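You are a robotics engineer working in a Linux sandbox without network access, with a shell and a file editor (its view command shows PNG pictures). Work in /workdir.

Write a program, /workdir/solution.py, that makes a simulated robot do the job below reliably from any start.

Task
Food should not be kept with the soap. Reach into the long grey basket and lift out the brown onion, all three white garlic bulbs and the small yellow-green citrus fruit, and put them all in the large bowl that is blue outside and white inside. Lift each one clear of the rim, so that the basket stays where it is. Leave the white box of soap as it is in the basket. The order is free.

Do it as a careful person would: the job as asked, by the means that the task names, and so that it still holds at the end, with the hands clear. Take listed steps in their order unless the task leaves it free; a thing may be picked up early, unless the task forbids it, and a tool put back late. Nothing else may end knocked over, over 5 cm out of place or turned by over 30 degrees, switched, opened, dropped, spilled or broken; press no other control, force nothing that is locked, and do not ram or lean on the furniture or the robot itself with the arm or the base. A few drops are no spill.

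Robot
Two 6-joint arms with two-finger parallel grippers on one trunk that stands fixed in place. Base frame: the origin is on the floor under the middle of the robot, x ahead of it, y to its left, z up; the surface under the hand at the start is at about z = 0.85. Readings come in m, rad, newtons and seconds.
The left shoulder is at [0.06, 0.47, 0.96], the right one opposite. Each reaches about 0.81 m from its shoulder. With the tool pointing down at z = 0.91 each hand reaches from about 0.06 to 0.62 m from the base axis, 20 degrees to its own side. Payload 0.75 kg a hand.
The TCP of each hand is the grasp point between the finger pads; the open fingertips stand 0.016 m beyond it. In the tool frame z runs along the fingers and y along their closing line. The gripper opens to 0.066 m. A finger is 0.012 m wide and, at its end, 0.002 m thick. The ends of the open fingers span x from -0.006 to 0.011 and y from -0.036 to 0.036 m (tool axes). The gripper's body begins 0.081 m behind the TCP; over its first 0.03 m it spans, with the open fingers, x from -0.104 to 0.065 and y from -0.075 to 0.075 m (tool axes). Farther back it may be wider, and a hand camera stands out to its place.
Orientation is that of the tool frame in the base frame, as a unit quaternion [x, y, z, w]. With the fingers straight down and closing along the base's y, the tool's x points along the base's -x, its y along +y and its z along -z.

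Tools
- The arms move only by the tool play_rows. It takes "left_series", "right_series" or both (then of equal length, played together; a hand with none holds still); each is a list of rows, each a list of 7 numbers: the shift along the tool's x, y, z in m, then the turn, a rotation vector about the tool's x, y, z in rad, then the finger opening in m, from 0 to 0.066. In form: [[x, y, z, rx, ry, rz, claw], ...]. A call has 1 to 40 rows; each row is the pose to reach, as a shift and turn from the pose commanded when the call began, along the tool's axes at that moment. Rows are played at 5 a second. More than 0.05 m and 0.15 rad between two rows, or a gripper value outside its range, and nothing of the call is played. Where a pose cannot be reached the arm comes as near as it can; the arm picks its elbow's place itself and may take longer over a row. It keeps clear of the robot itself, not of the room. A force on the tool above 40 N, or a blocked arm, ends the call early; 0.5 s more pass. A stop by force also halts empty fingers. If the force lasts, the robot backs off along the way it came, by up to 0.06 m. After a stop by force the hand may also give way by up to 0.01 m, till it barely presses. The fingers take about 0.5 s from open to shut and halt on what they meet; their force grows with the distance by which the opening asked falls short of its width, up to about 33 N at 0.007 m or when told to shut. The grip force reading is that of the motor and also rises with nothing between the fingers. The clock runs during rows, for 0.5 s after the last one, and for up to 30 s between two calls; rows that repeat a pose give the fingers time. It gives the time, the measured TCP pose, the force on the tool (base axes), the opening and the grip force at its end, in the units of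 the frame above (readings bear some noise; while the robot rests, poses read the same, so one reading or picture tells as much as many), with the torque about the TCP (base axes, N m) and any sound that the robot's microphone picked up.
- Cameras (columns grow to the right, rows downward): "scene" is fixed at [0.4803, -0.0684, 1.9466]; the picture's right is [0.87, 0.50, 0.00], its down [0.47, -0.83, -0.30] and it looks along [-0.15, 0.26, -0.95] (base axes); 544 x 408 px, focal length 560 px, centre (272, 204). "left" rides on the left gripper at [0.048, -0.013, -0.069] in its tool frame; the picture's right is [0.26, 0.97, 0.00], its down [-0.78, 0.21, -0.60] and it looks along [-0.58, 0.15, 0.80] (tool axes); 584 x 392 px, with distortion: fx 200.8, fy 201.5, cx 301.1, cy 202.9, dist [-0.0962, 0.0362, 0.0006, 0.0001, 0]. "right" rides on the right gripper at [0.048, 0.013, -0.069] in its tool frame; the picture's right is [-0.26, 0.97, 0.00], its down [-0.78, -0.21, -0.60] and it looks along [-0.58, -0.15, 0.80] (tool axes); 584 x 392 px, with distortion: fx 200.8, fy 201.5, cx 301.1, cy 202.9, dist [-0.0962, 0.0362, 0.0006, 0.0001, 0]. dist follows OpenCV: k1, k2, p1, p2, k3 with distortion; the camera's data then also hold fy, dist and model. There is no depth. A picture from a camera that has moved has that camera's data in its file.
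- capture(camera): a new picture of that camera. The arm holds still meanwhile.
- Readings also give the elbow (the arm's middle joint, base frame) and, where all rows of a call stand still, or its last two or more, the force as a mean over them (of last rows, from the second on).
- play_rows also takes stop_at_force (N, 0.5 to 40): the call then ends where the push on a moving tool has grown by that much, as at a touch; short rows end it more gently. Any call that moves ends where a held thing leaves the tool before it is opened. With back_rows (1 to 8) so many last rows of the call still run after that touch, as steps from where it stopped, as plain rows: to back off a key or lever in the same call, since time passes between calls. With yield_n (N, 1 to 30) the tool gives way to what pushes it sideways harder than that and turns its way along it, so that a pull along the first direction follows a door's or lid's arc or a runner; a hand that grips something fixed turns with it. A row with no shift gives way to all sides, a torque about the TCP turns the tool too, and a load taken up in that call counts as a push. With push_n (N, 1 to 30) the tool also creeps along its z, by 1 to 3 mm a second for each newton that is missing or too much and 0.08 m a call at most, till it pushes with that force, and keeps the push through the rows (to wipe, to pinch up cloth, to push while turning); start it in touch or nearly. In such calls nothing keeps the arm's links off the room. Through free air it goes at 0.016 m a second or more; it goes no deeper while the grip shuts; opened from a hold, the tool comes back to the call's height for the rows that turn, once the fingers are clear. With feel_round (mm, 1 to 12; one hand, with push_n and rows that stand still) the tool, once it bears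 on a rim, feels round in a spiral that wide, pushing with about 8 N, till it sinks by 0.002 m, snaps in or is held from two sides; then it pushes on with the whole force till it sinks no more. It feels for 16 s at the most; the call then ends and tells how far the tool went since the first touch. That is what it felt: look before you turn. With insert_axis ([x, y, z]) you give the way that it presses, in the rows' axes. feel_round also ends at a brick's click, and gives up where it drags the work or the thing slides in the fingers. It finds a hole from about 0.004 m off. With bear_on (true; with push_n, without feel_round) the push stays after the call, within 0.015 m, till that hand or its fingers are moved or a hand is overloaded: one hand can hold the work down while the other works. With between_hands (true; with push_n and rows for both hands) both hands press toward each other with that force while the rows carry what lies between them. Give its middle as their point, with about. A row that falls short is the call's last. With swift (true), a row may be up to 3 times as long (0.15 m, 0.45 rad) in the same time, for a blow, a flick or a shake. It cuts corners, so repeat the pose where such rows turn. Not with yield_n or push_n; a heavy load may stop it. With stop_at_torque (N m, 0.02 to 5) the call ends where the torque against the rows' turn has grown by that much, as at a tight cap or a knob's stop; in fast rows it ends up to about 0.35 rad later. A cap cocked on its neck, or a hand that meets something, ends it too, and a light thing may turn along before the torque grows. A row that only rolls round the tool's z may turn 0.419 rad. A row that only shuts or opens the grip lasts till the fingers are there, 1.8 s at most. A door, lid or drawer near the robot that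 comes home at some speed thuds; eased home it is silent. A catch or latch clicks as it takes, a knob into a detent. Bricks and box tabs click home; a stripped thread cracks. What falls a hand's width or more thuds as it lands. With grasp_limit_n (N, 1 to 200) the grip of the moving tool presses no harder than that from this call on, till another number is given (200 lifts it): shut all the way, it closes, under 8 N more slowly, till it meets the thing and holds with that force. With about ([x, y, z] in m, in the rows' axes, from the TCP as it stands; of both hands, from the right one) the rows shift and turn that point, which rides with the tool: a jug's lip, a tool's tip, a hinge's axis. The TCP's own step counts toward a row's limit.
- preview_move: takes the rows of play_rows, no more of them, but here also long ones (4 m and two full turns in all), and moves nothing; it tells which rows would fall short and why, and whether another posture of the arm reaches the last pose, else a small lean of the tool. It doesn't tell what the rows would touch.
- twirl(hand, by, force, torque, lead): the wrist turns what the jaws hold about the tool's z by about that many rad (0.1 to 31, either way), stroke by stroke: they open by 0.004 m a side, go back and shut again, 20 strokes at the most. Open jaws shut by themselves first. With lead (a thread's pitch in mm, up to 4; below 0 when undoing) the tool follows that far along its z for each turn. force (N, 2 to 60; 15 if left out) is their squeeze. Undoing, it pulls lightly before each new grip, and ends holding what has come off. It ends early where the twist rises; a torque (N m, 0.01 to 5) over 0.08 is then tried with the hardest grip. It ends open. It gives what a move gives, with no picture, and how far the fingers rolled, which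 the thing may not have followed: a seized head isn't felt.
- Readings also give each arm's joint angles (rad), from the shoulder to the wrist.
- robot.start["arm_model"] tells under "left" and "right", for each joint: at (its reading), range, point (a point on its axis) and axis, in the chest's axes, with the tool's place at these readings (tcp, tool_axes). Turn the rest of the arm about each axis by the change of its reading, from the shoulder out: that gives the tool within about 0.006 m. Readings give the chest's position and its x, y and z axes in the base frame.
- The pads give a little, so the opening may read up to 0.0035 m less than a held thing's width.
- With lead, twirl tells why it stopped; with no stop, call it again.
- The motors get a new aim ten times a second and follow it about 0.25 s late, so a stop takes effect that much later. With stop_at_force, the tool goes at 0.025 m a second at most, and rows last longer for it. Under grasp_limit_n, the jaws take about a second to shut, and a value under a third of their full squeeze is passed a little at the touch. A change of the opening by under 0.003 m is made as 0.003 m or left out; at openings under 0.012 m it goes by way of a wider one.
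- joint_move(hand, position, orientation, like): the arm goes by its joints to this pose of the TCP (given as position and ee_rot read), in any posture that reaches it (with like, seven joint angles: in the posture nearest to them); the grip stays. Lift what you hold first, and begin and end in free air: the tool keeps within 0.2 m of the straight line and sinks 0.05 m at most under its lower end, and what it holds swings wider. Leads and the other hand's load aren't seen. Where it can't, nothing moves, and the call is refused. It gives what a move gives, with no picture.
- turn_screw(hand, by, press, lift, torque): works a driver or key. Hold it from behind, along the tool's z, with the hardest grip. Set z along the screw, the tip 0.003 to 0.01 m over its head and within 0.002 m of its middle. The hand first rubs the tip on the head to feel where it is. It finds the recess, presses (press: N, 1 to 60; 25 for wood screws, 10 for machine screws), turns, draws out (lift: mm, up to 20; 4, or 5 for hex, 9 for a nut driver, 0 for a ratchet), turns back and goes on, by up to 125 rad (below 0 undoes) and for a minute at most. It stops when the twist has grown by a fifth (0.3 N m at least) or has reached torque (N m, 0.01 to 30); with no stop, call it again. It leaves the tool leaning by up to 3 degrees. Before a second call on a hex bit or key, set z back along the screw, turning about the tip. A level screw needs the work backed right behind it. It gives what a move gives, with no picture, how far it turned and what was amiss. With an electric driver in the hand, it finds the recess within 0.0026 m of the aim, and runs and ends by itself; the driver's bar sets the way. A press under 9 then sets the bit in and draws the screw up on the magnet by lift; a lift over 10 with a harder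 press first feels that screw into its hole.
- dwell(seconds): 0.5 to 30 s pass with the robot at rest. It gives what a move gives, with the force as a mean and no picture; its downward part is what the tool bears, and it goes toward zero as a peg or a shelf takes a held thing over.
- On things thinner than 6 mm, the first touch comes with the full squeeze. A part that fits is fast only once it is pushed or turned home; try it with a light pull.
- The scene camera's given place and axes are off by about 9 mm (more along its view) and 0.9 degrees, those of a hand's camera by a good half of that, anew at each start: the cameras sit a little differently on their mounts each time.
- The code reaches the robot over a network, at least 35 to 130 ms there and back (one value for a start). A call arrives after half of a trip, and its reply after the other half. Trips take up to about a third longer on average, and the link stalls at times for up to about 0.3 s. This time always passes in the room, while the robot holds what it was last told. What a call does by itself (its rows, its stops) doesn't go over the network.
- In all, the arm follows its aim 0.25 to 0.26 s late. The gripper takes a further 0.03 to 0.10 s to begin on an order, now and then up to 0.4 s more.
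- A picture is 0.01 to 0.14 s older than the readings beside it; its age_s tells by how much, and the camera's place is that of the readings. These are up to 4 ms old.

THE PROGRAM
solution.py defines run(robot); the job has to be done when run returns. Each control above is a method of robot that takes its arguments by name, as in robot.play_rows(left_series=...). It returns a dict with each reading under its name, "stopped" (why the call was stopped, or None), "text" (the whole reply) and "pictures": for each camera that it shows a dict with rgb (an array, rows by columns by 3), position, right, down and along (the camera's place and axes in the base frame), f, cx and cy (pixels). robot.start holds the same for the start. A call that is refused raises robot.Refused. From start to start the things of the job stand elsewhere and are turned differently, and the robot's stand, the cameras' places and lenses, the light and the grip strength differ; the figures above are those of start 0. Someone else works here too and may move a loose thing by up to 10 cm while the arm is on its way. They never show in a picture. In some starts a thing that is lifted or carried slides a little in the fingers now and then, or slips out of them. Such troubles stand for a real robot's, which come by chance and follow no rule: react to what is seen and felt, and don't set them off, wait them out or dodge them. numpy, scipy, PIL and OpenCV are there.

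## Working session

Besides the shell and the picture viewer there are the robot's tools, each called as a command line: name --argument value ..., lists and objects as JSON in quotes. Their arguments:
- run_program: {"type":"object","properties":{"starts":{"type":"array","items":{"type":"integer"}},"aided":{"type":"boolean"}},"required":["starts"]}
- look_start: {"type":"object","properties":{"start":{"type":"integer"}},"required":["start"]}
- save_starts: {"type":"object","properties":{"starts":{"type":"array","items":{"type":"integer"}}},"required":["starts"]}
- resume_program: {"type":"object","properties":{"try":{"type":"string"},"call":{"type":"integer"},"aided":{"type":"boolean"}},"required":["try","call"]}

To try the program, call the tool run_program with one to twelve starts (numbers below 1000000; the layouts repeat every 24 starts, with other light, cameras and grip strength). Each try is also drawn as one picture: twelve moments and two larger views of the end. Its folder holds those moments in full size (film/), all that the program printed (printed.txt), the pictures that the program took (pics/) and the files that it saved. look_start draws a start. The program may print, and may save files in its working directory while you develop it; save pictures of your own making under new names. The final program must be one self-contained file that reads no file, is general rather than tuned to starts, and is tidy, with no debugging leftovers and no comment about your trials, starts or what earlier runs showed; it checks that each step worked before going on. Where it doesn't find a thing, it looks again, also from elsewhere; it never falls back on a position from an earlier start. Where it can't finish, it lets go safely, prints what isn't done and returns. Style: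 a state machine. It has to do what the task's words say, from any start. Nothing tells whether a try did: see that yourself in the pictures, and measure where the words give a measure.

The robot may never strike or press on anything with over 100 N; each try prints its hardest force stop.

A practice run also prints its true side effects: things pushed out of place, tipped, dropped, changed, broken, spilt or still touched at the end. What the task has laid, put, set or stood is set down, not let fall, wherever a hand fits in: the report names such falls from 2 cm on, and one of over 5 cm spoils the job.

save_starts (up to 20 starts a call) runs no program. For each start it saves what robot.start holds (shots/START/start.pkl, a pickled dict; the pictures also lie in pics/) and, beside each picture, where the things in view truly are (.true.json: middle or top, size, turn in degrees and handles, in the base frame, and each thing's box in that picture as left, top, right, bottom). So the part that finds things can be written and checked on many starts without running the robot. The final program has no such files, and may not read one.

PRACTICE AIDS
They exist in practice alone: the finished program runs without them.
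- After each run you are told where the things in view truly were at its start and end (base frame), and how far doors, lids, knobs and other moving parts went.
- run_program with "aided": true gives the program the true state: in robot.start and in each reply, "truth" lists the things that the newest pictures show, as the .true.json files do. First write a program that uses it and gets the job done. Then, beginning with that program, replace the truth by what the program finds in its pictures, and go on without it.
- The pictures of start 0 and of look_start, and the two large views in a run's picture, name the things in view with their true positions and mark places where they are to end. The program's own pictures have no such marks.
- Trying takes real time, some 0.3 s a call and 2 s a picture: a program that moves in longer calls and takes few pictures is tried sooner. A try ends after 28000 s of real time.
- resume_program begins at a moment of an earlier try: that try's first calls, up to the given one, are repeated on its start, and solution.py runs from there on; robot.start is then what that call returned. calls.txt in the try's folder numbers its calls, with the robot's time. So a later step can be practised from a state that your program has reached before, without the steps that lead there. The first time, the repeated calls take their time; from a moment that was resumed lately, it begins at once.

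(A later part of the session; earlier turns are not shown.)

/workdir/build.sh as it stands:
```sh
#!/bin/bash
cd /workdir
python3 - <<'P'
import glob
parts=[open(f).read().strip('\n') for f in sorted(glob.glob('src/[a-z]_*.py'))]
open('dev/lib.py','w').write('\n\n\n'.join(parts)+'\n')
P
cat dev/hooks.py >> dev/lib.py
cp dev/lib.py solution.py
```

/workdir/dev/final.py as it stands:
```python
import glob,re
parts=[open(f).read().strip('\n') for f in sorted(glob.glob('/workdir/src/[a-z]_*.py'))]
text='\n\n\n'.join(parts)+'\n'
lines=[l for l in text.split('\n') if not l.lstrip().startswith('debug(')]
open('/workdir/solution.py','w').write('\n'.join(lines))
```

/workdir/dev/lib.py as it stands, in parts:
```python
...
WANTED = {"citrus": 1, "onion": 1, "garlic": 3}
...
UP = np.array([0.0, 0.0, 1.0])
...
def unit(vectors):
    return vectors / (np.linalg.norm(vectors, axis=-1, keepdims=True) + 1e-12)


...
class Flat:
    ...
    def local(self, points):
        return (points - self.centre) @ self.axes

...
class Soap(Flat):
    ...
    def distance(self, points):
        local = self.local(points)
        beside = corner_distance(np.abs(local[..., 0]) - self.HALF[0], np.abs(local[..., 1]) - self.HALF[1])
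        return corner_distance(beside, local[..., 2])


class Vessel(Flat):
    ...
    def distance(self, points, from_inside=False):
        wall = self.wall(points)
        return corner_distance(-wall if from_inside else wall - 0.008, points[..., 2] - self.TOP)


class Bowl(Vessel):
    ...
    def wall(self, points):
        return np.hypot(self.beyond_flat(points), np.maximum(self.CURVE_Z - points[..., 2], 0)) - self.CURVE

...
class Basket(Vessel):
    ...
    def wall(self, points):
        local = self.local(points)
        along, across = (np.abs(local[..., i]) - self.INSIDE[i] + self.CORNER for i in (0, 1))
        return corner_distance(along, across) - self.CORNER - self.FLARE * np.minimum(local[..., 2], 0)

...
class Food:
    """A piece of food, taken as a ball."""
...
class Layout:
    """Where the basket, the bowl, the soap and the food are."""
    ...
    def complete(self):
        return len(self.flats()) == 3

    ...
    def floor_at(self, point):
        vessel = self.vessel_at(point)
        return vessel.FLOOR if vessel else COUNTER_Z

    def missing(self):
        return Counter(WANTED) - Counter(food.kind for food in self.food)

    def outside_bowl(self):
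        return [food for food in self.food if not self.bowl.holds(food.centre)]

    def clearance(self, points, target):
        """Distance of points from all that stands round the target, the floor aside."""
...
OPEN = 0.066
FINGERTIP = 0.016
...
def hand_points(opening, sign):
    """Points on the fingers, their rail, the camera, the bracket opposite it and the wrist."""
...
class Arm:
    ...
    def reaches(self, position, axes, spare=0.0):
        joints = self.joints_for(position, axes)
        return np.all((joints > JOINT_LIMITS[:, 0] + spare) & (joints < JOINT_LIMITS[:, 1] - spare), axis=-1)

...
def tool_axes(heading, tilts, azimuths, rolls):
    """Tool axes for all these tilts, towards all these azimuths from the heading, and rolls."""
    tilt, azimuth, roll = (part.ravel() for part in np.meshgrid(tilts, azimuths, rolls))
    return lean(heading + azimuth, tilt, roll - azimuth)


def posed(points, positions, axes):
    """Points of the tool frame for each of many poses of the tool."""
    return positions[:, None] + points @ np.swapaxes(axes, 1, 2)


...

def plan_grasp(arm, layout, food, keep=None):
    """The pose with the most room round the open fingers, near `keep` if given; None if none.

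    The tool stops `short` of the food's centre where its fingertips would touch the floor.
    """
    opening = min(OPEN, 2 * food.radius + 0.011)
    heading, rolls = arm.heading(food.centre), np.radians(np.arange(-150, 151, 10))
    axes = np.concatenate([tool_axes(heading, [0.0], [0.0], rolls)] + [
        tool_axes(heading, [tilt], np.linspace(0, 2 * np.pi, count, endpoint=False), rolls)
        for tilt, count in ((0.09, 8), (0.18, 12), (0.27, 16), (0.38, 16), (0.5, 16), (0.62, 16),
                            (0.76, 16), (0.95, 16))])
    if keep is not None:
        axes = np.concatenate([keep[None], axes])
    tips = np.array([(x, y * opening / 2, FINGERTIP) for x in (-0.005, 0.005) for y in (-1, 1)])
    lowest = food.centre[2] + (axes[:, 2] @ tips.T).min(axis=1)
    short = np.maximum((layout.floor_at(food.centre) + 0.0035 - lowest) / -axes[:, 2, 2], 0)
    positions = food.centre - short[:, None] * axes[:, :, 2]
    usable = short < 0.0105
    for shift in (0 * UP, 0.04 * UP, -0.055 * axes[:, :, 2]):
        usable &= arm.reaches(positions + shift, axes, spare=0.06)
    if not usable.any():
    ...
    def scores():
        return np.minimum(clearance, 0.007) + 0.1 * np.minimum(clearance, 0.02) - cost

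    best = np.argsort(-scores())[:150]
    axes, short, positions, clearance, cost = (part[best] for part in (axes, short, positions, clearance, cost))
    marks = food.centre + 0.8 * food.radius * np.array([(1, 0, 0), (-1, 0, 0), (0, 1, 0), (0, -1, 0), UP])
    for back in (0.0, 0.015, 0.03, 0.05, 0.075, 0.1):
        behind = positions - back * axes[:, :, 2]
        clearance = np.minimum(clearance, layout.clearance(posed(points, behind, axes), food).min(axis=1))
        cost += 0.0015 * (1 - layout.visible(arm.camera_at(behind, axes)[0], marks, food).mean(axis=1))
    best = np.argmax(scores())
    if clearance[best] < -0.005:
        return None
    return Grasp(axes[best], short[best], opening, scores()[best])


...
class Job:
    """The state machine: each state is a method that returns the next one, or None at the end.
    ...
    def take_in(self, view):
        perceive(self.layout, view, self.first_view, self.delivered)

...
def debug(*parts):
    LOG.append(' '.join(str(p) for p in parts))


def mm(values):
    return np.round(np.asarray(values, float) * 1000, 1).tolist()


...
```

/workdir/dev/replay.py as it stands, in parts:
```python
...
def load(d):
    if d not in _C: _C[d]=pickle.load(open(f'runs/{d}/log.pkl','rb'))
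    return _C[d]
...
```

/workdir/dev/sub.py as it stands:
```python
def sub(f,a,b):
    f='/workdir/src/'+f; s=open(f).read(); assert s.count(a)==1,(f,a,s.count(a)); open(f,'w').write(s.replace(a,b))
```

```bash
cd /workdir && ./build.sh && cat > dev/t_any.py <<'P'
import sys; sys.path.insert(0,'dev')
from lib import *
import lib,pickle
from multiprocessing import Pool
class R: pass
def one(s):
    st=pickle.load(open(f'shots/{s}/start.pkl','rb')); r=R(); r.start=st; job=Job(r)
    job.take_in(job.first_view); L=job.layout
    if not L.complete() or L.missing(): return []
    rng=np.random.default_rng(s); out=[]
    for k in range(12):
        f=L.food[[0,1,2][k%3]]; old=f.centre.copy()
        for _ in range(500):
            loc=rng.uniform([-.17,-.08,0],[.17,.08,0]); p=L.basket.centre+L.basket.axes@loc; p[2]=old[2]
            # push inside the walls
            for _ in range(60):
                if L.basket.wall(p)>-f.radius:
                    g=np.array([L.basket.wall(p+1e-4*e)-L.basket.wall(p) for e in np.eye(3)[:2]]+[0]); p=p-0.001*unit(g)
            if L.soap.distance(p)>f.radius and all(np.linalg.norm(o.centre-p)>o.radius+f.radius for o in L.food if o is not f): break
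        f.centre=p; best=None
        for arm in job.arms:
            g=plan_grasp(arm,L,f)
            if g:
                pos=f.centre-g.short*g.axes[:,2]; c=L.clearance(pos+hand_points(g.opening,arm.sign)@g.axes.T,f).min()
                best=max(best or -9,c)
        out.append((s,f.kind,mm(L.basket.local(p)[:2]),round(float(-L.basket.wall(p)-f.radius)*1e3),round(float(L.soap.distance(p)-f.radius)*1e3),best and round(best*1e3,1))); f.centre=old
    return out
if __name__=='__main__':
    with Pool(2) as p: out=sum(p.map(one,range(24)),[])
    for kind in WANTED:
        v=[o[-1] for o in out if o[1]==kind]; w=np.array([x for x in v if x is not None])
        print(kind,len(v),'none',len(v)-len(w),'pct',np.percentile(w,[0,10,25,50,75]))
    for o in out:
        if o[-1] is None or o[-1]<-2: print(o)
P
python3 dev/t_any.py | sed 's/np.float64//g' | head -60
```

```text
citrus 96 none 30 pct [-4.8  -3.4  -1.6   4.95  7.45]
onion 96 none 8 pct [-4.9  -2.73  1.7   4.05  6.7 ]
garlic 96 none 40 pct [-3.8    0.2    5.075  6.95   7.825]
(0, 'citrus', [121.5, -41.6], 0, 116, None)
(0, 'citrus', [-102.2, 41.7], 0, 4, None)
(0, 'garlic', [127.6, -37.4], 0, 115, None)
(1, 'garlic', [128.0, 36.0], 0, 104, None)
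(1, 'garlic', [122.8, 37.2], 1, 99, (-2.9))
(1, 'citrus', [131.3, -41.2], 1, 125, None)
(1, 'garlic', [111.1, 37.7], 0, 87, (-2.5))
(2, 'onion', [-120.8, -30.8], 0, 32, None)
(2, 'citrus', [131.4, -41.2], 1, 125, None)
(2, 'garlic', [127.1, 37.7], 0, 103, None)
(2, 'citrus', [-131.7, 41.3], 0, 33, None)
(2, 'onion', [-120.7, -30.2], 0, 32, None)
(3, 'citrus', [-131.9, -41.1], 0, 61, None)
(3, 'garlic', [127.1, -34.5], 1, 113, None)
(3, 'garlic', [126.2, -35.9], 2, 113, None)
(3, 'citrus', [-108.7, 39.5], 3, 11, None)
(4, 'garlic', [-127.4, 37.3], 1, 24, None)
(4, 'garlic', [128.0, -37.6], 0, 116, None)
(5, 'garlic', [-127.6, 37.1], 0, 25, None)
(5, 'garlic', [127.8, 37.7], 0, 103, None)
(5, 'onion', [-120.3, -30.5], 1, 33, (-3.3))
(5, 'garlic', [127.8, -37.2], 0, 115, None)
(6, 'onion', [-120.2, -30.7], 0, 31, None)
(6, 'garlic', [-128.4, 38.5], 0, 25, None)
(6, 'onion', [-120.4, -30.2], 1, 31, None)
(6, 'citrus', [132.0, -35.8], 0, 124, (-4.2))
(6, 'garlic', [127.2, -37.4], 1, 115, None)
(6, 'citrus', [-131.8, -36.1], 0, 56, None)
(6, 'garlic', [127.1, 37.8], 0, 104, None)
(7, 'citrus', [-131.3, 42.0], 0, 33, None)
(7, 'citrus', [-128.2, 41.7], 0, 30, None)
(8, 'citrus', [98.1, 41.2], 1, 79, (-4.7))
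(8, 'citrus', [-131.4, -41.9], 0, 61, None)
(8, 'garlic', [-127.8, 37.5], 0, 25, None)
(8, 'citrus', [131.8, -41.8], 0, 125, None)
(8, 'garlic', [127.2, -37.8], 0, 114, None)
(9, 'garlic', [-127.0, 37.0], 1, 23, None)
(9, 'citrus', [-112.4, 41.6], 0, 13, None)
(9, 'onion', [-123.9, -34.4], -3, 38, (-3.9))
(9, 'citrus', [-131.6, -41.6], 0, 62, None)
(9, 'onion', [-121.9, -31.7], -1, 34, (-3.0))
(9, 'onion', [-120.1, -30.4], 1, 32, None)
(10, 'citrus', [132.0, -41.8], 0, 126, None)
(10, 'garlic', [127.6, 38.0], 0, 104, None)
(10, 'citrus', [25.8, 40.5], 2, 7, None)
(10, 'citrus', [-123.5, -40.2], 2, 55, (-2.9))
(11, 'citrus', [-131.5, -41.8], 0, 60, None)
(11, 'onion', [-120.7, -30.5], 0, 31, (-3.1))
(11, 'citrus', [55.4, -36.0], 6, 59, (-3.1))
(11, 'garlic', [-115.7, 37.4], 1, 12, None)
(11, 'garlic', [-126.8, 37.3], 1, 23, None)
(11, 'citrus', [-131.9, 15.7], 0, 33, (-4.3))
(11, 'onion', [-120.9, 31.0], 0, 9, None)
(11, 'garlic', [127.4, 37.8], 0, 104, None)
(12, 'citrus', [121.8, -41.5], 1, 117, None)
(12, 'onion', [-120.7, -30.7], 0, 32, (-2.9))
(12, 'garlic', [127.8, 37.7], 0, 104, None)
```

```bash
cd /workdir && cat > dev/t_corner.py <<'P'
import sys; sys.path.insert(0,'dev')
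from lib import *
import lib,pickle
from multiprocessing import Pool
class R: pass
def best(arm,L,food,gap,least):
    opening=min(OPEN,2*food.radius+gap)
    heading, rolls = arm.heading(food.centre), np.radians(np.arange(-150, 151, 10))
    axes = np.concatenate([tool_axes(heading, [0.0], [0.0], rolls)] + [tool_axes(heading, [tilt], np.linspace(0, 2 * np.pi, count, endpoint=False), rolls)
        for tilt, count in ((0.09, 8), (0.18, 12), (0.27, 16), (0.38, 16), (0.5, 16), (0.62, 16),(0.76, 16), (0.95, 16))])
    tips = np.array([(x, y * opening / 2, FINGERTIP) for x in (-0.005, 0.005) for y in (-1, 1)])
    lowest = food.centre[2] + (axes[:, 2] @ tips.T).min(axis=1)
    short = np.maximum((L.floor_at(food.centre) + 0.0035 - lowest) / -axes[:, 2, 2], least)
    positions = food.centre - short[:, None] * axes[:, :, 2]
    usable = short < 0.0125
    for shift in (0 * UP, 0.04 * UP, -0.055 * axes[:, :, 2]): usable &= arm.reaches(positions + shift, axes, spare=0.06)
    if not usable.any(): return -99,0
    c=L.clearance(posed(hand_points(opening,arm.sign),positions[usable],axes[usable]),food).min(axis=1)
    i=c.argmax(); return round(c[i]*1e3,1),round(np.degrees(np.arccos(-axes[usable][i,2,2])))
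def one(s):
    st=pickle.load(open(f'shots/{s}/start.pkl','rb')); r=R(); r.start=st; job=Job(r)
    job.take_in(job.first_view); L=job.layout; out=[]
    for f in L.food[:3]:
        M=Layout(L.basket,L.bowl,L.soap,[f])
        for sx,sy in((1,1),(1,-1),(-1,1),(-1,-1)):
            p=L.basket.centre+np.array([.08*sy,.16*sx,0]); p[2]=f.centre[2]
            for _ in range(200):
                if L.basket.wall(p)>-f.radius:
                    g=np.array([L.basket.wall(p+1e-4*e)-L.basket.wall(p) for e in np.eye(3)[:2]]+[0]); p=p-0.0005*unit(g)
            f.centre=p
            out.append((s,f.kind,'far' if sy>0 else 'near','L' if sx>0 else 'R',*[max(best(a,M,f,g,l) for a in job.arms) for g,l in((.011,0),(.011,.01),(.006,.01),(.004,.012))]))
    return out
if __name__=='__main__':
    with Pool(2) as p:
        for o in sum(p.map(one,[0,11]),[]): print(*o)
P
python3 dev/t_corner.py | sed 's/np.float64//g; s/((/(/g; s/), / /g'
```

```text
0 citrus far L (-6.0 44) (-6.0 44) (-4.1 44) (-2.2 22)
0 citrus near L (-6.2 29) (-6.2 29) (-4.5 29) (-2.6 22)
0 citrus far R (-7.1 29) (-7.1 29) (-4.8 22) (-2.7 22)
0 citrus near R (-7.3 22) (-7.3 22) (-5.1 29) (-3.5 22)
0 onion far L (2.6 36) (2.6 36) (5.6 36) (6.3 36)
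0 onion near L (4.2 36) (4.2 36) (5.6 36) (6.3 36)
0 onion far R (0.2 36) (0.2 36) (1.1 36) (2.1 36)
0 onion near R (1.6 29) (1.9 29) (4.8 36) (5.4 36)
0 garlic far L (-3.1 22) (-3.1 22) (0.9 29) (1.3 29)
0 garlic near L (-3.0 22) (-3.0 22) (-0.4 29) (1.4 29)
0 garlic far R (-2.9 22) (-2.9 22) (-1.1 29) (-0.2 22)
0 garlic near R (-3.9 22) (-3.9 22) (-1.6 29) (0.4 29)
11 citrus far L (-5.8 44) (-5.8 44) (-4.3 44) (-2.4 22)
11 citrus near L (-6.2 29) (-6.2 29) (-4.5 29) (-2.6 22)
11 citrus far R (-7.3 29) (-7.2 29) (-4.5 36) (-3.5 29)
11 citrus near R (-7.6 36) (-7.6 36) (-6.3 15) (-5.0 15)
11 onion far L (3.0 36) (3.0 36) (6.2 36) (6.9 36)
11 onion near L (4.0 36) (4.0 36) (4.1 36) (5.5 36)
11 onion far R (-0.1 36) (-0.1 36) (1.5 36) (2.4 36)
11 onion near R (1.7 36) (1.7 36) (3.3 36) (3.3 36)
11 garlic far L (-3.2 22) (-3.2 22) (0.7 29) (1.0 29)
11 garlic near L (-2.9 22) (-2.9 22) (-0.4 29) (1.4 29)
11 garlic far R (-5.0 29) (-5.0 29) (-2.3 29) (-1.8 29)
11 garlic near R (-7.0 36) (-7.0 36) (-5.4 36) (-3.3 36)
```

```bash
cd /workdir && python3 - <<'P'
import pickle,glob,numpy as np,cv2
rows=[]
for f in sorted(glob.glob('runs/0[123][0-9]_start*/log.pkl')):
    if f[5:8] not in('016','021','022','023','027','028','029','034'): continue
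    D=pickle.load(open(f,'rb')); w0=None
    for i,m in enumerate(D['moves']):
        if m['state']=='close':
            side='left' if m['left_grasp_force']>m['right_grasp_force'] else 'right'; w0=m[side+'_grip_width']; seq=[]
        elif m['state'] in('lift','carry','set_down') and w0: seq.append((m['state'][0],round(m[side+'_grip_width']*1e3,1)))
        elif m['state']=='let_go' and w0:
            if abs(seq[-1][1]-w0*1e3)>1.5: print(f[5:19],i,round(w0*1e3,1),' '.join('%s%.1f'%s for s in seq))
            w0=None
D=pickle.load(open('runs/034_start1002/log.pkl','rb'))
ims=[D['looks'][i]['pic']['rgb'][...,::-1] for i in (33,34,36,25)]
cv2.imwrite('view/a.png',np.vstack([np.hstack(ims[:2]),np.hstack(ims[2:])]))
P
```

```text
022_start159/l 73 40.5 l40.5 l40.5 l40.5 c36.7 s36.7 s36.7 s36.7
028_start256/l 51 39.2 l39.2 l39.2 l39.2 c36.7 s36.7 s36.7 s36.7
034_start1002/ 72 39.0 l37.5 l37.5 l37.5 c34.8 s34.8 s34.8 s34.8
034_start1011/ 51 40.0 l40.0 l40.0 l40.0 c39.4 s38.9 s38.5 s38.2
```

View /workdir/view/a.png

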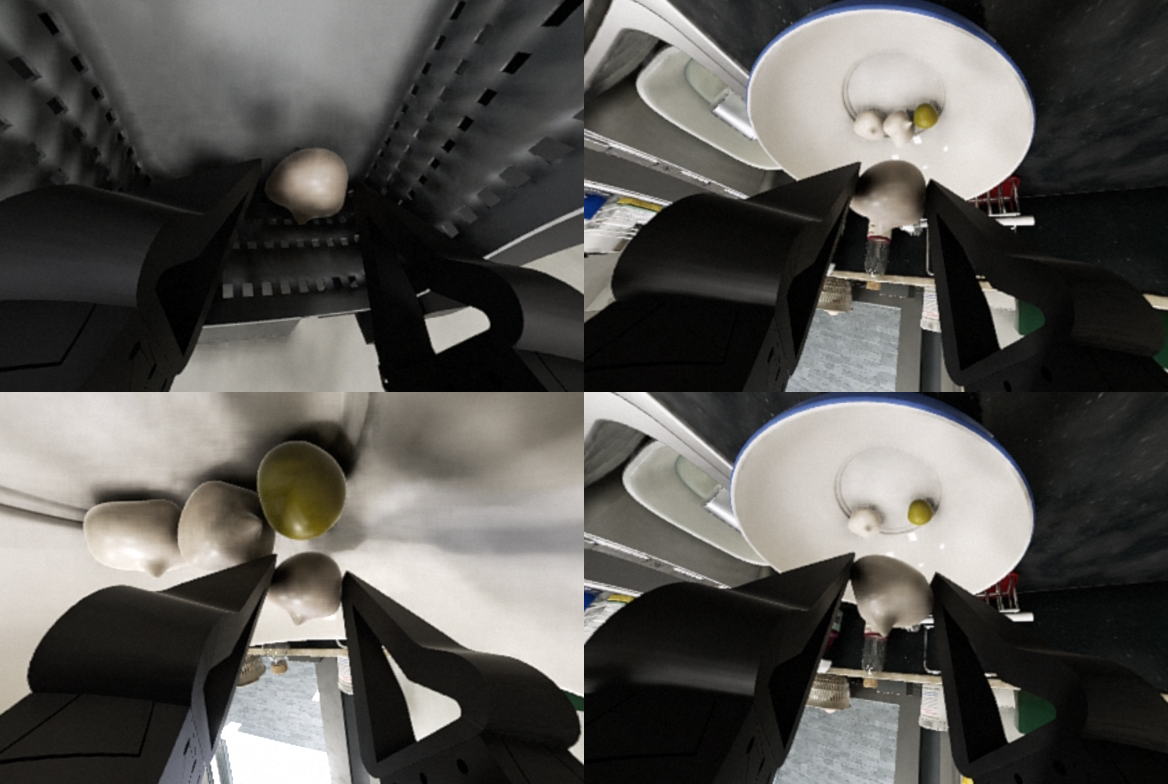

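```bash
cd /workdir && cp -r src src_v4 && python3 - <<'P'
import sys,re; sys.path.insert(0,'dev')
from sub import sub
sub('e_plan.py','''def plan_grasp(arm, layout, food, keep=None):
    """The pose with the most room round the open fingers, near `keep` if given; None if none.

    The tool stops `short` of the food's centre where its fingertips would touch the floor.
    """
    opening = min(OPEN, 2 * food.radius + 0.011)
''','''def plan_grasp(arm, layout, food, keep=None):
    """A grasp that touches nothing or else, as in a corner, a narrower one that may brush the wall."""
    return (best_grasp(arm, layout, food, keep, gap=0.011, least=0.0)
            or best_grasp(arm, layout, food, keep, gap=0.006, least=-0.008))


def best_grasp(arm, layout, food, keep, gap, least):
    """The pose with the most room round the open fingers, near `keep` if given; None if too little.

    The tool stops `short` of the food's centre where its fingertips would touch the floor.
    """
    opening = min(OPEN, 2 * food.radius + gap)
''')
sub('e_plan.py','''        return np.minimum(clearance, 0.007) + 0.1 * np.minimum(clearance, 0.02) - cost
''','''        return 2 * np.minimum(clearance, 0) + np.minimum(clearance, 0.007) + 0.1 * np.minimum(clearance, 0.02) - cost
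''')
sub('e_plan.py','''        return 2 * np.minimum(clearance, 0) + np.minimum(clearance, 0.007) + 0.1 * np.minimum(clearance, 0.02) - cost
''','''        return np.minimum.outer(clearance, (0.0, 0.007, 0.02)) @ (2.0, 1.0, 0.1) - cost
''')
sub('e_plan.py',"    if clearance[best] < -0.005:\n","    if clearance[best] < least:\n")
P
./build.sh; python3 dev/t_any.py | sed 's/np.float64//g' | grep -v "(-[2-6]" | head -30
cat > dev/x_corner.py <<'P'


_carry, _done = Job.carry, []
CORNERS = {3: [(1, 1), (-1, 1), (-1, -1)], 8: [(-1, 1), (1, -1), (1, 1)], 11: [(-1, -1), (1, 1), (-1, 1)]}
def carry(self):
    k = len(_done)
    if k >= 3 or self.rounds % 2 == 0: return _carry(self)
    key = min(CORNERS, key=lambda s: abs({3: .35, 8: .33, 11: .47}[s] - [o for o in self.robot0.start['truth'] if o['name'] == 'grey basket'][0]['centre'][0]))
    L, f, arm = self.layout, self.target, self.arm
    _done.append(1)
    for sx, sy in CORNERS[key][k:] + [(1, 1), (1, -1), (-1, 1), (-1, -1)]:
        p = L.basket.centre + np.array([.08 * sx, .16 * sy, 0]); p[2] = f.centre[2]
        for _ in range(300):
            if L.basket.wall(p) > -f.radius:
                g = np.array([L.basket.wall(p + 1e-4 * e) - L.basket.wall(p) for e in np.eye(3)[:2]] + [0]); p = p - 0.0005 * unit(g)
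        if all(np.linalg.norm(o.centre - p) > o.radius + f.radius + .004 for o in L.food) and L.soap.distance(p) > f.radius:
            g = best_grasp(arm, L, Food(f.kind, p), None, 0.001, -0.008)
            if g: break
    print('corner', f.kind, sx, sy, bool(g))
    if not g: return _carry(self)
    self.picked_at = (p - g.axes @ self.in_hand, g.axes); self.grasp = self.grasp._replace(opening=arm.width + 0.006)
    self.tried.clear(); self.prefer = p
    return self.put_back
Job.carry = carry
_choose = Job.choose
def choose(self):
    p = getattr(self, 'prefer', None)
    if p is not None:
        self.tried = [f.centre for f in self.layout.outside_bowl() if np.linalg.norm(f.centre - p) > .03] * 2
        if all(np.linalg.norm(f.centre - p) > .03 for f in self.layout.outside_bowl()): self.prefer = None; self.tried = []
    nxt = _choose(self)
    if self.grasp: debug('  GRASP', self.target.kind, 'opening', mm(self.grasp.opening), 'score', mm(self.grasp.score), 'local', mm(self.layout.basket.local(self.target.centre)))
    return nxt
Job.choose = choose
_init = Job.__init__
def init(self, robot): _init(self, robot); self.robot0 = robot
Job.__init__ = init
P
cat dev/lib.py dev/x_corner.py > solution.py
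```

```text
citrus 96 none 0 pct [-6.7   -5.75  -4.575  0.35   6.725]
onion 96 none 0 pct [-7.    -1.7    0.325  3.4    6.6  ]
garlic 96 none 3 pct [-7.9  -5.86 -2.9   3.7   7.1 ]
(11, 'garlic', [-115.7, 37.4], 1, 12, None)
(11, 'garlic', [-126.8, 37.3], 1, 23, None)
(14, 'garlic', [-127.6, 37.5], 0, 24, (-7.9))
(15, 'garlic', [-127.7, 30.9], 0, 25, None)
(19, 'onion', [-128.3, 38.4], -7, 19, (-7.0))
```

run_program --starts '[3,8,11]' --aided true

```text
start 3: the program ran to its end; ended at 284 s after 227 calls; force stops 0; side effects: none; picture: runs/036_start3/film.png
truly, at the start (base frame, m): onion middle [0.356, 0.003, 0.88], turned -93.0 degrees; serving bowl top [0.589, 0.067, 0.858], turned 97.0 degrees; garlic bulb middle [0.329, 0.23, 0.869], turned 1.0 degrees; garlic bulb middle [0.321, 0.159, 0.87], turned -92.0 degrees; garlic bulb middle [0.38, 0.188, 0.871], turned -40.0 degrees; calamansi middle [0.372, 0.07, 0.867], turned -90.0 degrees; grey basket middle [0.35, 0.1, 0.885], turned -90.0 degrees; laundry soap box middle [0.315, 0.06, 0.884], turned -90.0 degrees; serving bowl middle [0.589, 0.067, 0.9], turned 97.0 degrees
truly, at the end (base frame, m): onion middle [0.552, 0.076, 0.885], turned -102.0 degrees; serving bowl top [0.589, 0.067, 0.858], turned 97.0 degrees; garlic bulb middle [0.595, 0.103, 0.873], turned 54.0 degrees; garlic bulb middle [0.626, 0.043, 0.875], turned 49.0 degrees; garlic bulb middle [0.584, 0.041, 0.875], turned -40.0 degrees; calamansi middle [0.616, 0.073, 0.871], turned -115.0 degrees; grey basket middle [0.35, 0.101, 0.885], turned -94.0 degrees; laundry soap box middle [0.311, 0.062, 0.884], turned -95.0 degrees
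truly, parts that move: right pan cupboard door turns from 0 (shut) to 90 (open) degrees: 0 at the start, 0 to 0 on the way, 0 at the end; left pan cupboard door turns from 0 (shut) to 90 (open) degrees: 0 at the start, 0 to 0 on the way, 0 at the end
corner citrus 1 1 True
corner garlic -1 -1 True
corner garlic -1 -1 True
Done: the onion, the three garlic bulbs and the citrus fruit are in the bowl.

start 8: the program ran to its end; ended at 316 s after 254 calls; force stops 0; side effects: none; picture: runs/036_start8/film.png
truly, at the start (base frame, m): onion middle [0.336, -0.046, 0.88], turned -93.0 degrees; serving bowl top [0.611, 0.15, 0.858], turned 28.0 degrees; garlic bulb middle [0.309, 0.181, 0.869], turned 1.0 degrees; garlic bulb middle [0.301, 0.11, 0.87], turned -92.0 degrees; garlic bulb middle [0.36, 0.139, 0.871], turned -40.0 degrees; calamansi middle [0.352, 0.021, 0.867], turned -90.0 degrees; grey basket middle [0.33, 0.051, 0.885], turned -90.0 degrees; laundry soap box middle [0.295, 0.011, 0.884], turned -90.0 degrees; serving bowl middle [0.611, 0.15, 0.9], turned 28.0 degrees
truly, at the end (base frame, m): onion middle [0.586, 0.114, 0.887], turned -25.0 degrees; serving bowl top [0.611, 0.15, 0.858], turned 28.0 degrees; garlic bulb middle [0.63, 0.111, 0.873], turned -27.0 degrees; garlic bulb middle [0.631, 0.151, 0.874], turned 84.0 degrees; garlic bulb middle [0.604, 0.18, 0.875], turned -128.0 degrees; calamansi middle [0.584, 0.153, 0.871], turned 38.0 degrees; grey basket middle [0.341, 0.028, 0.885], turned -90.0 degrees
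truly, parts that move: food waste caddy lid turns from 0 (shut) to 108 (open) degrees: -0 at the start, -0 to -0 on the way, -0 at the end; right pan cupboard door turns from 0 (shut) to 90 (open) degrees: 0 at the start, 0 to 0 on the way, 0 at the end; food waste caddy handle turns from -94 (shut) to 94 (open) degrees: -94 at the start, -94 to -94 on the way, -94 at the end
corner citrus 1 -1 True
corner garlic -1 -1 True
corner garlic 1 1 True
set_down: stopped in row 4 (left hand): the held thing left the tool; the commanded pose is now the measured one
Done: the onion, the three garlic bulbs and the citrus fruit are in the bowl.

start 11: the program ran to its end; ended at 267 s after 218 calls; force stops 0; side effects: onion was let fall 2 cm into its place; picture: runs/036_start11/film.png
truly, at the start (base frame, m): onion middle [0.476, 0.003, 0.88], turned -93.0 degrees; serving bowl top [0.713, 0.117, 0.858], turned -97.0 degrees; garlic bulb middle [0.449, 0.23, 0.869], turned 1.0 degrees; garlic bulb middle [0.441, 0.159, 0.87], turned -92.0 degrees; garlic bulb middle [0.5, 0.188, 0.871], turned -40.0 degrees; calamansi middle [0.492, 0.07, 0.867], turned -90.0 degrees; grey basket middle [0.47, 0.1, 0.885], turned -90.0 degrees; laundry soap box middle [0.435, 0.06, 0.884], turned -90.0 degrees
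truly, at the end (base frame, m): onion middle [0.691, 0.081, 0.888], turned -126.0 degrees; serving bowl top [0.713, 0.117, 0.858], turned -98.0 degrees; garlic bulb middle [0.741, 0.146, 0.874], turned 66.0 degrees; garlic bulb middle [0.753, 0.1, 0.874], turned -115.0 degrees; garlic bulb middle [0.709, 0.123, 0.877], turned -54.0 degrees; calamansi middle [0.731, 0.073, 0.871], turned -94.0 degrees; grey basket middle [0.476, 0.107, 0.885], turned -92.0 degrees
truly, parts that move: food waste caddy lid turns from 0 (shut) to 108 (open) degrees: -0 at the start, -0 to -0 on the way, -0 at the end; food waste caddy handle turns from -94 (shut) to 94 (open) degrees: -94 at the start, -94 to -94 on the way, -94 at the end; right pan cupboard door turns from 0 (shut) to 90 (open) degrees: 0 at the start, 0 to 0 on the way, 0 at the end; left pan cupboard door turns from 0 (shut) to 90 (open) degrees: 0 at the start, 0 to 0 on the way, 0 at the end
corner citrus 1 1 True
corner garlic -1 -1 False
corner citrus 1 1 True
Done: the onion, the three garlic bulbs and the citrus fruit are in the bowl.
```

```bash
cd /workdir && python3 dev/final.py && python3 -m py_compile solution.py && wc -l solution.py && grep -n "debug\|mm(\|truth\|open(" solution.py | head; awk 'length>110' solution.py | wc -l; ls
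```

```text
1247 solution.py
10
__pycache__
build.sh
dev
pics
runs
shots
solution.py
src
src_old
src_v2
src_v3
src_v4
start0
view
```

```bash
cd /workdir && python3 dev/final.py >/dev/null; sed -n 1,420p solution.py
```

```text
"""Moves the onion, the three garlic bulbs and the citrus fruit from the basket to the bowl.

The scene camera gives the layout.  The hand's camera then ties the hand to the rim of the
basket or of the bowl and guides the fingers.  Lengths are in metres, angles in radians.
"""
import copy
from collections import Counter, namedtuple

import cv2
import numpy as np
from scipy import ndimage
from scipy.spatial.transform import Rotation

COUNTER_Z = 0.85
COUNTER_MIDDLE, COUNTER_HALF = (0.58, 0.08), (0.38, 0.5)  # the part of the counter that is searched
HALF_WIDTH, FARTHEST = 0.55, 0.72  # how far aside and ahead a hand may pick
RADIUS = {"citrus": 0.0145, "onion": 0.028, "garlic": 0.0195}
WANTED = {"citrus": 1, "onion": 1, "garlic": 3}
SPOKES = 48  # points on the outline of a piece of food

UP = np.array([0.0, 0.0, 1.0])
BALL = np.array([np.divide(p, np.linalg.norm(p)) for p in np.array(list(np.ndindex(4, 4, 4))) - 1.5])


def turn(vector):
    return Rotation.from_rotvec(vector).as_matrix()


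def turn_z(angle):
    return turn(np.multiply.outer(angle, UP))


def rotvec(matrix):
    return Rotation.from_matrix(matrix).as_rotvec()


def unit(vectors):
    return vectors / (np.linalg.norm(vectors, axis=-1, keepdims=True) + 1e-12)


# ---------------------------------------------------------------- pictures

class View:
    """A picture with its camera; in `evidence`, each kind of food is brighter than its ground."""

    def __init__(self, picture):
        self.position = np.array(picture["position"], float)
        axes = np.column_stack([picture["right"], picture["down"], picture["along"]])
        self.axes = Rotation.from_matrix(axes).as_matrix()
        self.focal = np.array([picture["f"], picture.get("fy", picture["f"])])
        self.centre = np.array([picture["cx"], picture["cy"]]) - 0.5
        self.dist = np.array(picture.get("dist", np.zeros(5)), float)
        rgb = cv2.GaussianBlur(np.asarray(picture["rgb"], np.float32), (0, 0), 0.6)
        self.grey = rgb.mean(axis=2)
        self.light = np.log(self.grey + 20)
        self.hidden = np.zeros(self.grey.shape, np.float32)
        logs = np.log(rgb + 8)
        red, yellow = logs[..., 0] - logs[..., 1], logs[..., 1] - logs[..., 2]
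        neutral = (self.grey > 50) & (self.grey < 240) & (np.hypot(red, yellow) < 0.3)
        neutral = neutral if neutral.any() else ~neutral
        red, yellow = red - np.median(red[neutral]), yellow - np.median(yellow[neutral])
        self.warm = cv2.GaussianBlur(red + yellow, (0, 0), 0.8) * ramp(self.grey, 12, 30)
        citrus = ramp(yellow, 0.3, 0.8) * ramp(red, -0.2, -0.05) * ramp(yellow - 3 * red, 0.0, 0.3)
        self.evidence = {"citrus": citrus,
                         "onion": ramp(red + yellow, 0.14, 0.36) * ramp(red, 0.02, 0.08) * (1 - citrus),
                         "garlic": self.light + 7 * np.clip(self.warm, -0.03, 0.2)}

    def placed(self, position, axes):
        other = copy.copy(self)
        other.position, other.axes = position, axes
        return other

    def project(self, points):
        """Pixels of points; those outside the lens's field land far off the picture."""
        local = (points - self.position) @ self.axes
        depth = np.maximum(local[..., 2], 1e-4)
        x, y = local[..., 0] / depth, local[..., 1] / depth
        r2 = np.minimum(x * x + y * y, 5.0)
        k1, k2, p1, p2, k3 = self.dist
        gain = 1 + r2 * (k1 + r2 * (k2 + r2 * k3))
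        bent = np.stack([x * gain + 2 * p1 * x * y + p2 * (r2 + 2 * x * x),
                         y * gain + 2 * p2 * x * y + p1 * (r2 + 2 * y * y)], axis=-1)
        return np.clip(bent * self.focal + self.centre, -5000, 5000)

    def read(self, image, pixels):
        """Values of an image at pixels; NaN where these are off the picture or hidden."""
        masked = np.where(self.hidden > 0, np.nan, image).astype(np.float32)
        where = [pixels[..., 1].ravel(), pixels[..., 0].ravel()]
        values = ndimage.map_coordinates(masked, where, order=1, cval=np.nan, prefilter=False)
        return values.reshape(pixels.shape[:-1])

    def hiding(self, *solids, margin=2):
        """The same view without the pixels that the given convex sets of points cover."""
        other = copy.copy(self)
        mask = np.zeros(self.grey.shape, np.uint8)
        for points in solids:
            ahead = points[(points - self.position) @ self.axes[:, 2] > 0.004]
            if len(ahead) > 2:
                hull = cv2.convexHull(np.round(self.project(ahead)).astype(np.int32))
                cv2.fillConvexPoly(mask, hull, 1)
        mask = cv2.dilate(mask, np.ones((2 * margin + 1,) * 2, np.uint8))
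        other.hidden = np.maximum(self.hidden, mask)
        return other


def ramp(values, low, high):
    return np.clip((values - low) / (high - low), 0.0, 1.0)


def ground_grid(middle, half, step, z):
    """Points of a level square grid, indexed by x and y."""
    xs, ys = (np.arange(m - h, m + h + step / 2, step) for m, h in zip(middle[:2], half))
    x, y = np.meshgrid(xs, ys, indexing="ij")
    return np.stack([x, y, np.full_like(x, z)], axis=-1)


def rounded_box(half_x, half_y, corner, spacing):
    """Points round a level rectangle with round corners, and their outward normals."""
    points, normals = [], []
    for quarter in range(4):
        a, b = (half_x, half_y) if quarter % 2 == 0 else (half_y, half_x)
        side = np.arange(corner - b + spacing / 2, b - corner, spacing)
        arc = np.arange(spacing / 2, corner * np.pi / 2, spacing) / max(corner, 1e-9)
        out = np.column_stack([np.cos(arc), np.sin(arc), 0 * arc])
        spin = turn_z(quarter * np.pi / 2).T
        points += [np.column_stack([0 * side + a, side, 0 * side]) @ spin,
                   ([a - corner, b - corner, 0] + corner * out) @ spin]
        normals += [np.tile(spin[0], (len(side), 1)), out @ spin]
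    return np.concatenate(points), np.concatenate(normals)


def ball_spokes(view, centres, count):
    """Unit vectors across the line of sight, all round each centre."""
    sight = unit(centres - view.position)
    first = unit(np.cross(sight, view.axes[:, 1]))
    second = np.cross(sight, first)
    angles = np.linspace(0, 2 * np.pi, count, endpoint=False)[:, None]
    return first[..., None, :] * np.cos(angles) + second[..., None, :] * np.sin(angles)


Outline = namedtuple("Outline", "points normals image line contrast")
Fit = namedtuple("Fit", "values support seen")


def find_edges(view, outline, reach):
    """Pixels of the edges (or light lines) nearest an outline, with normals and weights."""
    pixels = view.project(outline.points)
    tangents = np.cross(outline.normals, UP) if outline.line is not None else None
    stride = view.project(outline.points + 0.001 * outline.normals) - pixels
    normals = unit(stride)
    if tangents is not None:
        along = unit(view.project(outline.points + 0.001 * tangents) - pixels)
        normals = unit(stride - along * np.sum(stride * along, axis=1, keepdims=True))
    offsets = np.arange(-reach, reach + 0.25, 0.5)
    probes = pixels[:, None] + offsets[:, None] * normals[:, None]
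    gap = np.full(len(pixels), 1.5)
    if outline.line:
        gap = np.clip(np.sum(stride * normals, axis=1) * outline.line * 1000, 2.0, 14.0)
    aside = (gap[:, None] * normals)[:, None]
    inner, outer = (view.read(outline.image, probes + s * aside) for s in (-1, 1))
    if outline.line:
        middle = sum(view.read(outline.image, probes + s * aside) for s in (-0.3, 0, 0.3)) / 3
        response = np.minimum(middle - 0.5 * (inner + outer), 2.5 * (middle - np.fmax(inner, outer)))
    else:
        response = inner - outer
    seen = np.isfinite(response[:, len(offsets) // 2])
    response = np.nan_to_num(response, nan=-1.0)
    best = np.argmax(response * (1 - 0.4 * (offsets / reach) ** 2), axis=1)
    rows = np.arange(len(pixels))
    weights = ramp(response[rows, best] / outline.contrast, 0.4, 1.0) * seen
    return probes[rows, best], normals, weights, seen


def fit_outlines(model, start, spread, reaches, prior=None, noise=4.0):
    """Fits values so that model(values), a view and its outlines, lies on the picture's edges."""
    values, spread = np.array(start, float), np.array(spread, float)
    prior = values.copy() if prior is None else prior

    def pixels_at(trial):
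        view, outlines = model(trial)
        return view.project(np.concatenate([o.points for o in outlines]))

    for reach in reaches:
        view, outlines = model(values)
        found = [find_edges(view, outline, reach) for outline in outlines]
        edges, normals, weights, seen = (np.concatenate(part) for part in zip(*found))
        pixels = pixels_at(values)
        slopes = np.column_stack([np.sum((pixels_at(values + step) - pixels) * normals, axis=1)
                                  for step in np.diag(spread * 0.01)]) * 100
        misses = np.sum((edges - pixels) * normals, axis=1)
        change = np.zeros(len(values))
        for width in np.geomspace(reach, max(0.25 * reach, 0.8), 5):
            trust = weights / (1 + ((misses - slopes @ change) / width) ** 2) ** 2 / noise ** 2
            change = np.linalg.solve(slopes.T @ (slopes * trust[:, None]) + np.eye(len(values)),
                                     slopes.T @ (misses * trust) + (prior - values) / spread)
        values += change * spread
    agree = weights * (np.abs(misses - slopes @ change) < 0.5 * reach)
    return Fit(values, agree.sum() / max(seen.sum(), 1), seen.mean())


# ---------------------------------------------------------------- the things

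def corner_distance(first, second):
    """Signed distance to the region in which both signed distances are negative."""
    return np.hypot(np.maximum(first, 0), np.maximum(second, 0)) + np.minimum(np.maximum(first, second), 0)


class Flat:
    """A thing whose level top outline is known; its pose is x, y and yaw."""

    def __init__(self, pose):
        self.pose = np.array(pose, float)
        self.centre = np.array([pose[0], pose[1], self.TOP])
        self.axes = turn_z(pose[2])

    def local(self, points):
        return (points - self.centre) @ self.axes

    def outline(self, view, size=1.0):
        points, normals = self.SHAPE
        return Outline(self.centre + size * points @ self.axes.T, normals @ self.axes.T,
                       view.light, self.LINE, self.CONTRAST)

    @classmethod
    def fitted(cls, view, pose, reaches=(5, 4, 3, 2, 2)):
        fit = fit_outlines(lambda v: (view, [cls(v[:3]).outline(view, v[3])]), (*pose, 1.0),
                           (0.02, 0.02, 0.2, 0.02), reaches, noise=2.0)
        return cls(fit.values[:3]), fit

    @classmethod
    def find(cls, view, middle=COUNTER_MIDDLE, half=COUNTER_HALF):
        """Tries the outline at every place and turn, then fits the best; None if none fits."""
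        step = 0.002
        grid = ground_grid(middle, half, step, cls.TOP)
        maps = cls.edge_maps(view.read(view.light, view.project(grid)))
        trials = []
        for yaw in cls.YAWS:
            points, normals = (part @ turn_z(yaw).T for part in cls.SHAPE)
            size = int(np.abs(points).max() / step) + 2
            cells = np.round(points[:, :2] / step).astype(int) + size
            score = 0
            for image, weights in zip(maps, cls.edge_weights(normals)):
                kernel = np.zeros((2 * size + 1,) * 2, np.float32)
                np.add.at(kernel, tuple(cells.T), weights)
                score = score + cv2.filter2D(image, -1, kernel, borderType=cv2.BORDER_CONSTANT)
            for _ in range(3):
                row, column = np.unravel_index(np.argmax(score), score.shape)
                trials.append((score[row, column], *grid[row, column, :2], yaw))
                score[max(row - 3, 0):row + 4, max(column - 3, 0):column + 4] = -np.inf
        fits = [cls.fitted(view, trial[1:]) for trial in sorted(trials, reverse=True)[:5]]
        found, fit = max(fits, key=lambda pair: pair[1].support * pair[1].seen)
        return found if fit.support > cls.SUPPORT and fit.support * fit.seen > 0.3 else None

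    @staticmethod
    def edge_maps(plan):
        slopes = np.nan_to_num(np.gradient(cv2.GaussianBlur(plan, (0, 0), 1.0)))
        return list((slopes / (np.hypot(*slopes) + 0.05)).astype(np.float32))

    @staticmethod
    def edge_weights(normals):
        return [-normals[:, 0], -normals[:, 1]]


class Soap(Flat):
    TOP, HEIGHT, HALF = 0.915, 0.061, (0.044, 0.017)
    SHAPE, YAWS = rounded_box(*HALF, 0.0, 0.003), np.radians(np.arange(0, 180, 6))
    LINE, CONTRAST, SUPPORT = 0.0, 0.12, 0.6

    def corners(self):
        signs = np.array([(x, y, z) for x in (-1, 1) for y in (-1, 1) for z in (-1, 0)])
        return self.centre + signs * [*self.HALF, self.HEIGHT] @ self.axes.T

    def distance(self, points):
        local = self.local(points)
        beside = corner_distance(np.abs(local[..., 0]) - self.HALF[0], np.abs(local[..., 1]) - self.HALF[1])
        return corner_distance(beside, local[..., 2])


class Vessel(Flat):
    """An open container; wall() is the signed distance out from its inner wall."""

    def holds(self, point):
        return self.wall(np.array([point[0], point[1], min(point[2], self.TOP)])) < 0

    def solid(self):
        points = np.array([ground_grid(self.centre, (0.18, 0.18), 0.004, z)
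                           for z in np.linspace(COUNTER_Z, self.TOP, 5)])
        return points[self.wall(points) < 0.008]

    def distance(self, points, from_inside=False):
        wall = self.wall(points)
        return corner_distance(-wall if from_inside else wall - 0.008, points[..., 2] - self.TOP)


class Bowl(Vessel):
    TOP, FLOOR, RIM = 0.949, 0.858, 0.1245
    SHAPE, YAWS = rounded_box(RIM, RIM, RIM, 0.005), (0.0,)
    LINE, CONTRAST, SUPPORT = 0.0, 0.3, 0.45
    FLAT, CURVE, CURVE_Z = 0.012, 0.1075, 0.962

    def beyond_flat(self, points):
        return np.maximum(np.linalg.norm(points[..., :2] - self.centre[:2], axis=-1) - self.FLAT, 0)

    def wall(self, points):
        return np.hypot(self.beyond_flat(points), np.maximum(self.CURVE_Z - points[..., 2], 0)) - self.CURVE

    def resting(self, points, radius):
        """Centres of balls that touch the bowl's inside over these places."""
        drop = np.sqrt(np.maximum((self.CURVE - radius) ** 2 - self.beyond_flat(points) ** 2, 0))
        heights = np.maximum(self.CURVE_Z - drop, self.FLOOR + radius)
        return np.concatenate([points[..., :2], heights[..., None]], axis=-1)


class Basket(Vessel):
    TOP, FLOOR = 0.919, 0.854
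    SHAPE, YAWS = rounded_box(0.161, 0.072, 0.022, 0.005), np.radians(np.arange(0, 180, 2))
    LINE, CONTRAST, SUPPORT = 0.006, 0.15, 0.6
    INSIDE, CORNER, FLARE = (0.157, 0.067), 0.018, 0.2

    def wall(self, points):
        local = self.local(points)
        along, across = (np.abs(local[..., i]) - self.INSIDE[i] + self.CORNER for i in (0, 1))
        return corner_distance(along, across) - self.CORNER - self.FLARE * np.minimum(local[..., 2], 0)

    @staticmethod
    def edge_maps(plan):
        disc = cv2.getStructuringElement(cv2.MORPH_ELLIPSE, (7, 7))
        lines = cv2.morphologyEx(np.nan_to_num(plan, nan=9.0), cv2.MORPH_TOPHAT, disc)
        lines = np.where(np.isnan(plan), 0, ramp(lines, 0.08, 0.3)).astype(np.float32)
        return [cv2.GaussianBlur(lines, (0, 0), 1.0) - cv2.GaussianBlur(lines, (0, 0), 5.0)]

    @staticmethod
    def edge_weights(normals):
        return [np.ones(len(normals))]


class Food:
    """A piece of food, taken as a ball."""

    def __init__(self, kind, centre, radius=None):
        self.kind, self.centre, self.radius = kind, np.array(centre, float), radius or RADIUS[kind]

    def distance(self, points):
        """Distance from the ball and from the space under it."""
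        offsets = points - self.centre
        return np.hypot(np.hypot(offsets[..., 0], offsets[..., 1]), np.maximum(offsets[..., 2], 0)) - self.radius

    def outline(self, view, shown=slice(None)):
        spokes = ball_spokes(view, self.centre, SPOKES)[shown]
        cone = self.radius / np.sqrt(1 - min(self.radius / np.linalg.norm(self.centre - view.position), 0.9) ** 2)
        return Outline(self.centre + cone * spokes, spokes, view.evidence[self.kind], None, 0.3)

    def fit(self, view, doubt, height_doubt, shown=np.ones(SPOKES, bool)):
        """Fits centre and radius to the shown part of the outline."""
        start = np.r_[self.centre, self.radius]
        if shown.sum() < 8:
            return Fit(start, 0.0, 0.0)
        size = view.focal[0] * self.radius / np.linalg.norm(self.centre - view.position)
        fit = fit_outlines(lambda v: (view, [Food(self.kind, v[:3], v[3]).outline(view, shown)]), start,
                           (doubt, doubt, height_doubt, 0.04 * self.radius),
                           [max(2.0, share * size) for share in (0.4, 0.3, 0.2, 0.2)])
        return fit._replace(seen=fit.seen * shown.mean())


class Layout:
    """Where the basket, the bowl, the soap and the food are."""

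    def __init__(self, basket=None, bowl=None, soap=None, food=()):
        self.basket, self.bowl, self.soap, self.food = basket, bowl, soap, list(food)

    def flats(self):
        return [flat for flat in (self.basket, self.bowl, self.soap) if flat]

    def complete(self):
        return len(self.flats()) == 3

    def vessel_at(self, point):
        return next((vessel for vessel in (self.basket, self.bowl) if vessel.holds(point)), None)

    def floor_at(self, point):
        vessel = self.vessel_at(point)
        return vessel.FLOOR if vessel else COUNTER_Z

    def missing(self):
        return Counter(WANTED) - Counter(food.kind for food in self.food)

    def outside_bowl(self):
        return [food for food in self.food if not self.bowl.holds(food.centre)]

    def clearance(self, points, target):
        """Distance of points from all that stands round the target, the floor aside."""
        home = self.vessel_at(target.centre)
        distances = [vessel.distance(points, vessel is home) for vessel in (self.basket, self.bowl)]
        distances += [HALF_WIDTH - np.abs(points[..., 1])]
        distances += [thing.distance(points) for thing in [self.soap, *self.food]
                      if thing is not target and np.linalg.norm(thing.centre - target.centre) < 0.2]
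        return np.min(distances, axis=0)

    def visible(self, eyes, points, target):
        """Whether each eye sees its points past all that stands round the target, with room to spare."""
        ranges = np.geomspace(0.005, 0.08, 12)
        rays = points[..., None, :] + ranges[:, None] * unit(eyes[..., None, :] - points)[..., None, :]
        return np.all(self.clearance(rays, target) > np.minimum(0.25 * ranges - 0.002, 0.004), axis=-1)

    def shown(self, view, food):
        """Which points of the food's outline the view shows."""
        return self.visible(view.position, food.outline(view).points, food)

    def landmarks(self, view, point):
        """A function that gives, for views near this one, the outlines of the things round a point."""
        near = [(food, self.shown(view, food)) for food in self.outside_bowl() if food.distance(point) < 0.12]
        flats = [flat for flat in self.flats() if flat.distance(point) < 0.12]
        return lambda placed: ([flat.outline(placed) for flat in flats]
                               + [food.outline(placed, shown) for food, shown in near if shown.any()])


# ---------------------------------------------------------------- finding the food

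def rings(view, image, kind, centres, shares):
    """Values of an image on circles round each centre, at these shares of the food's radius."""
```

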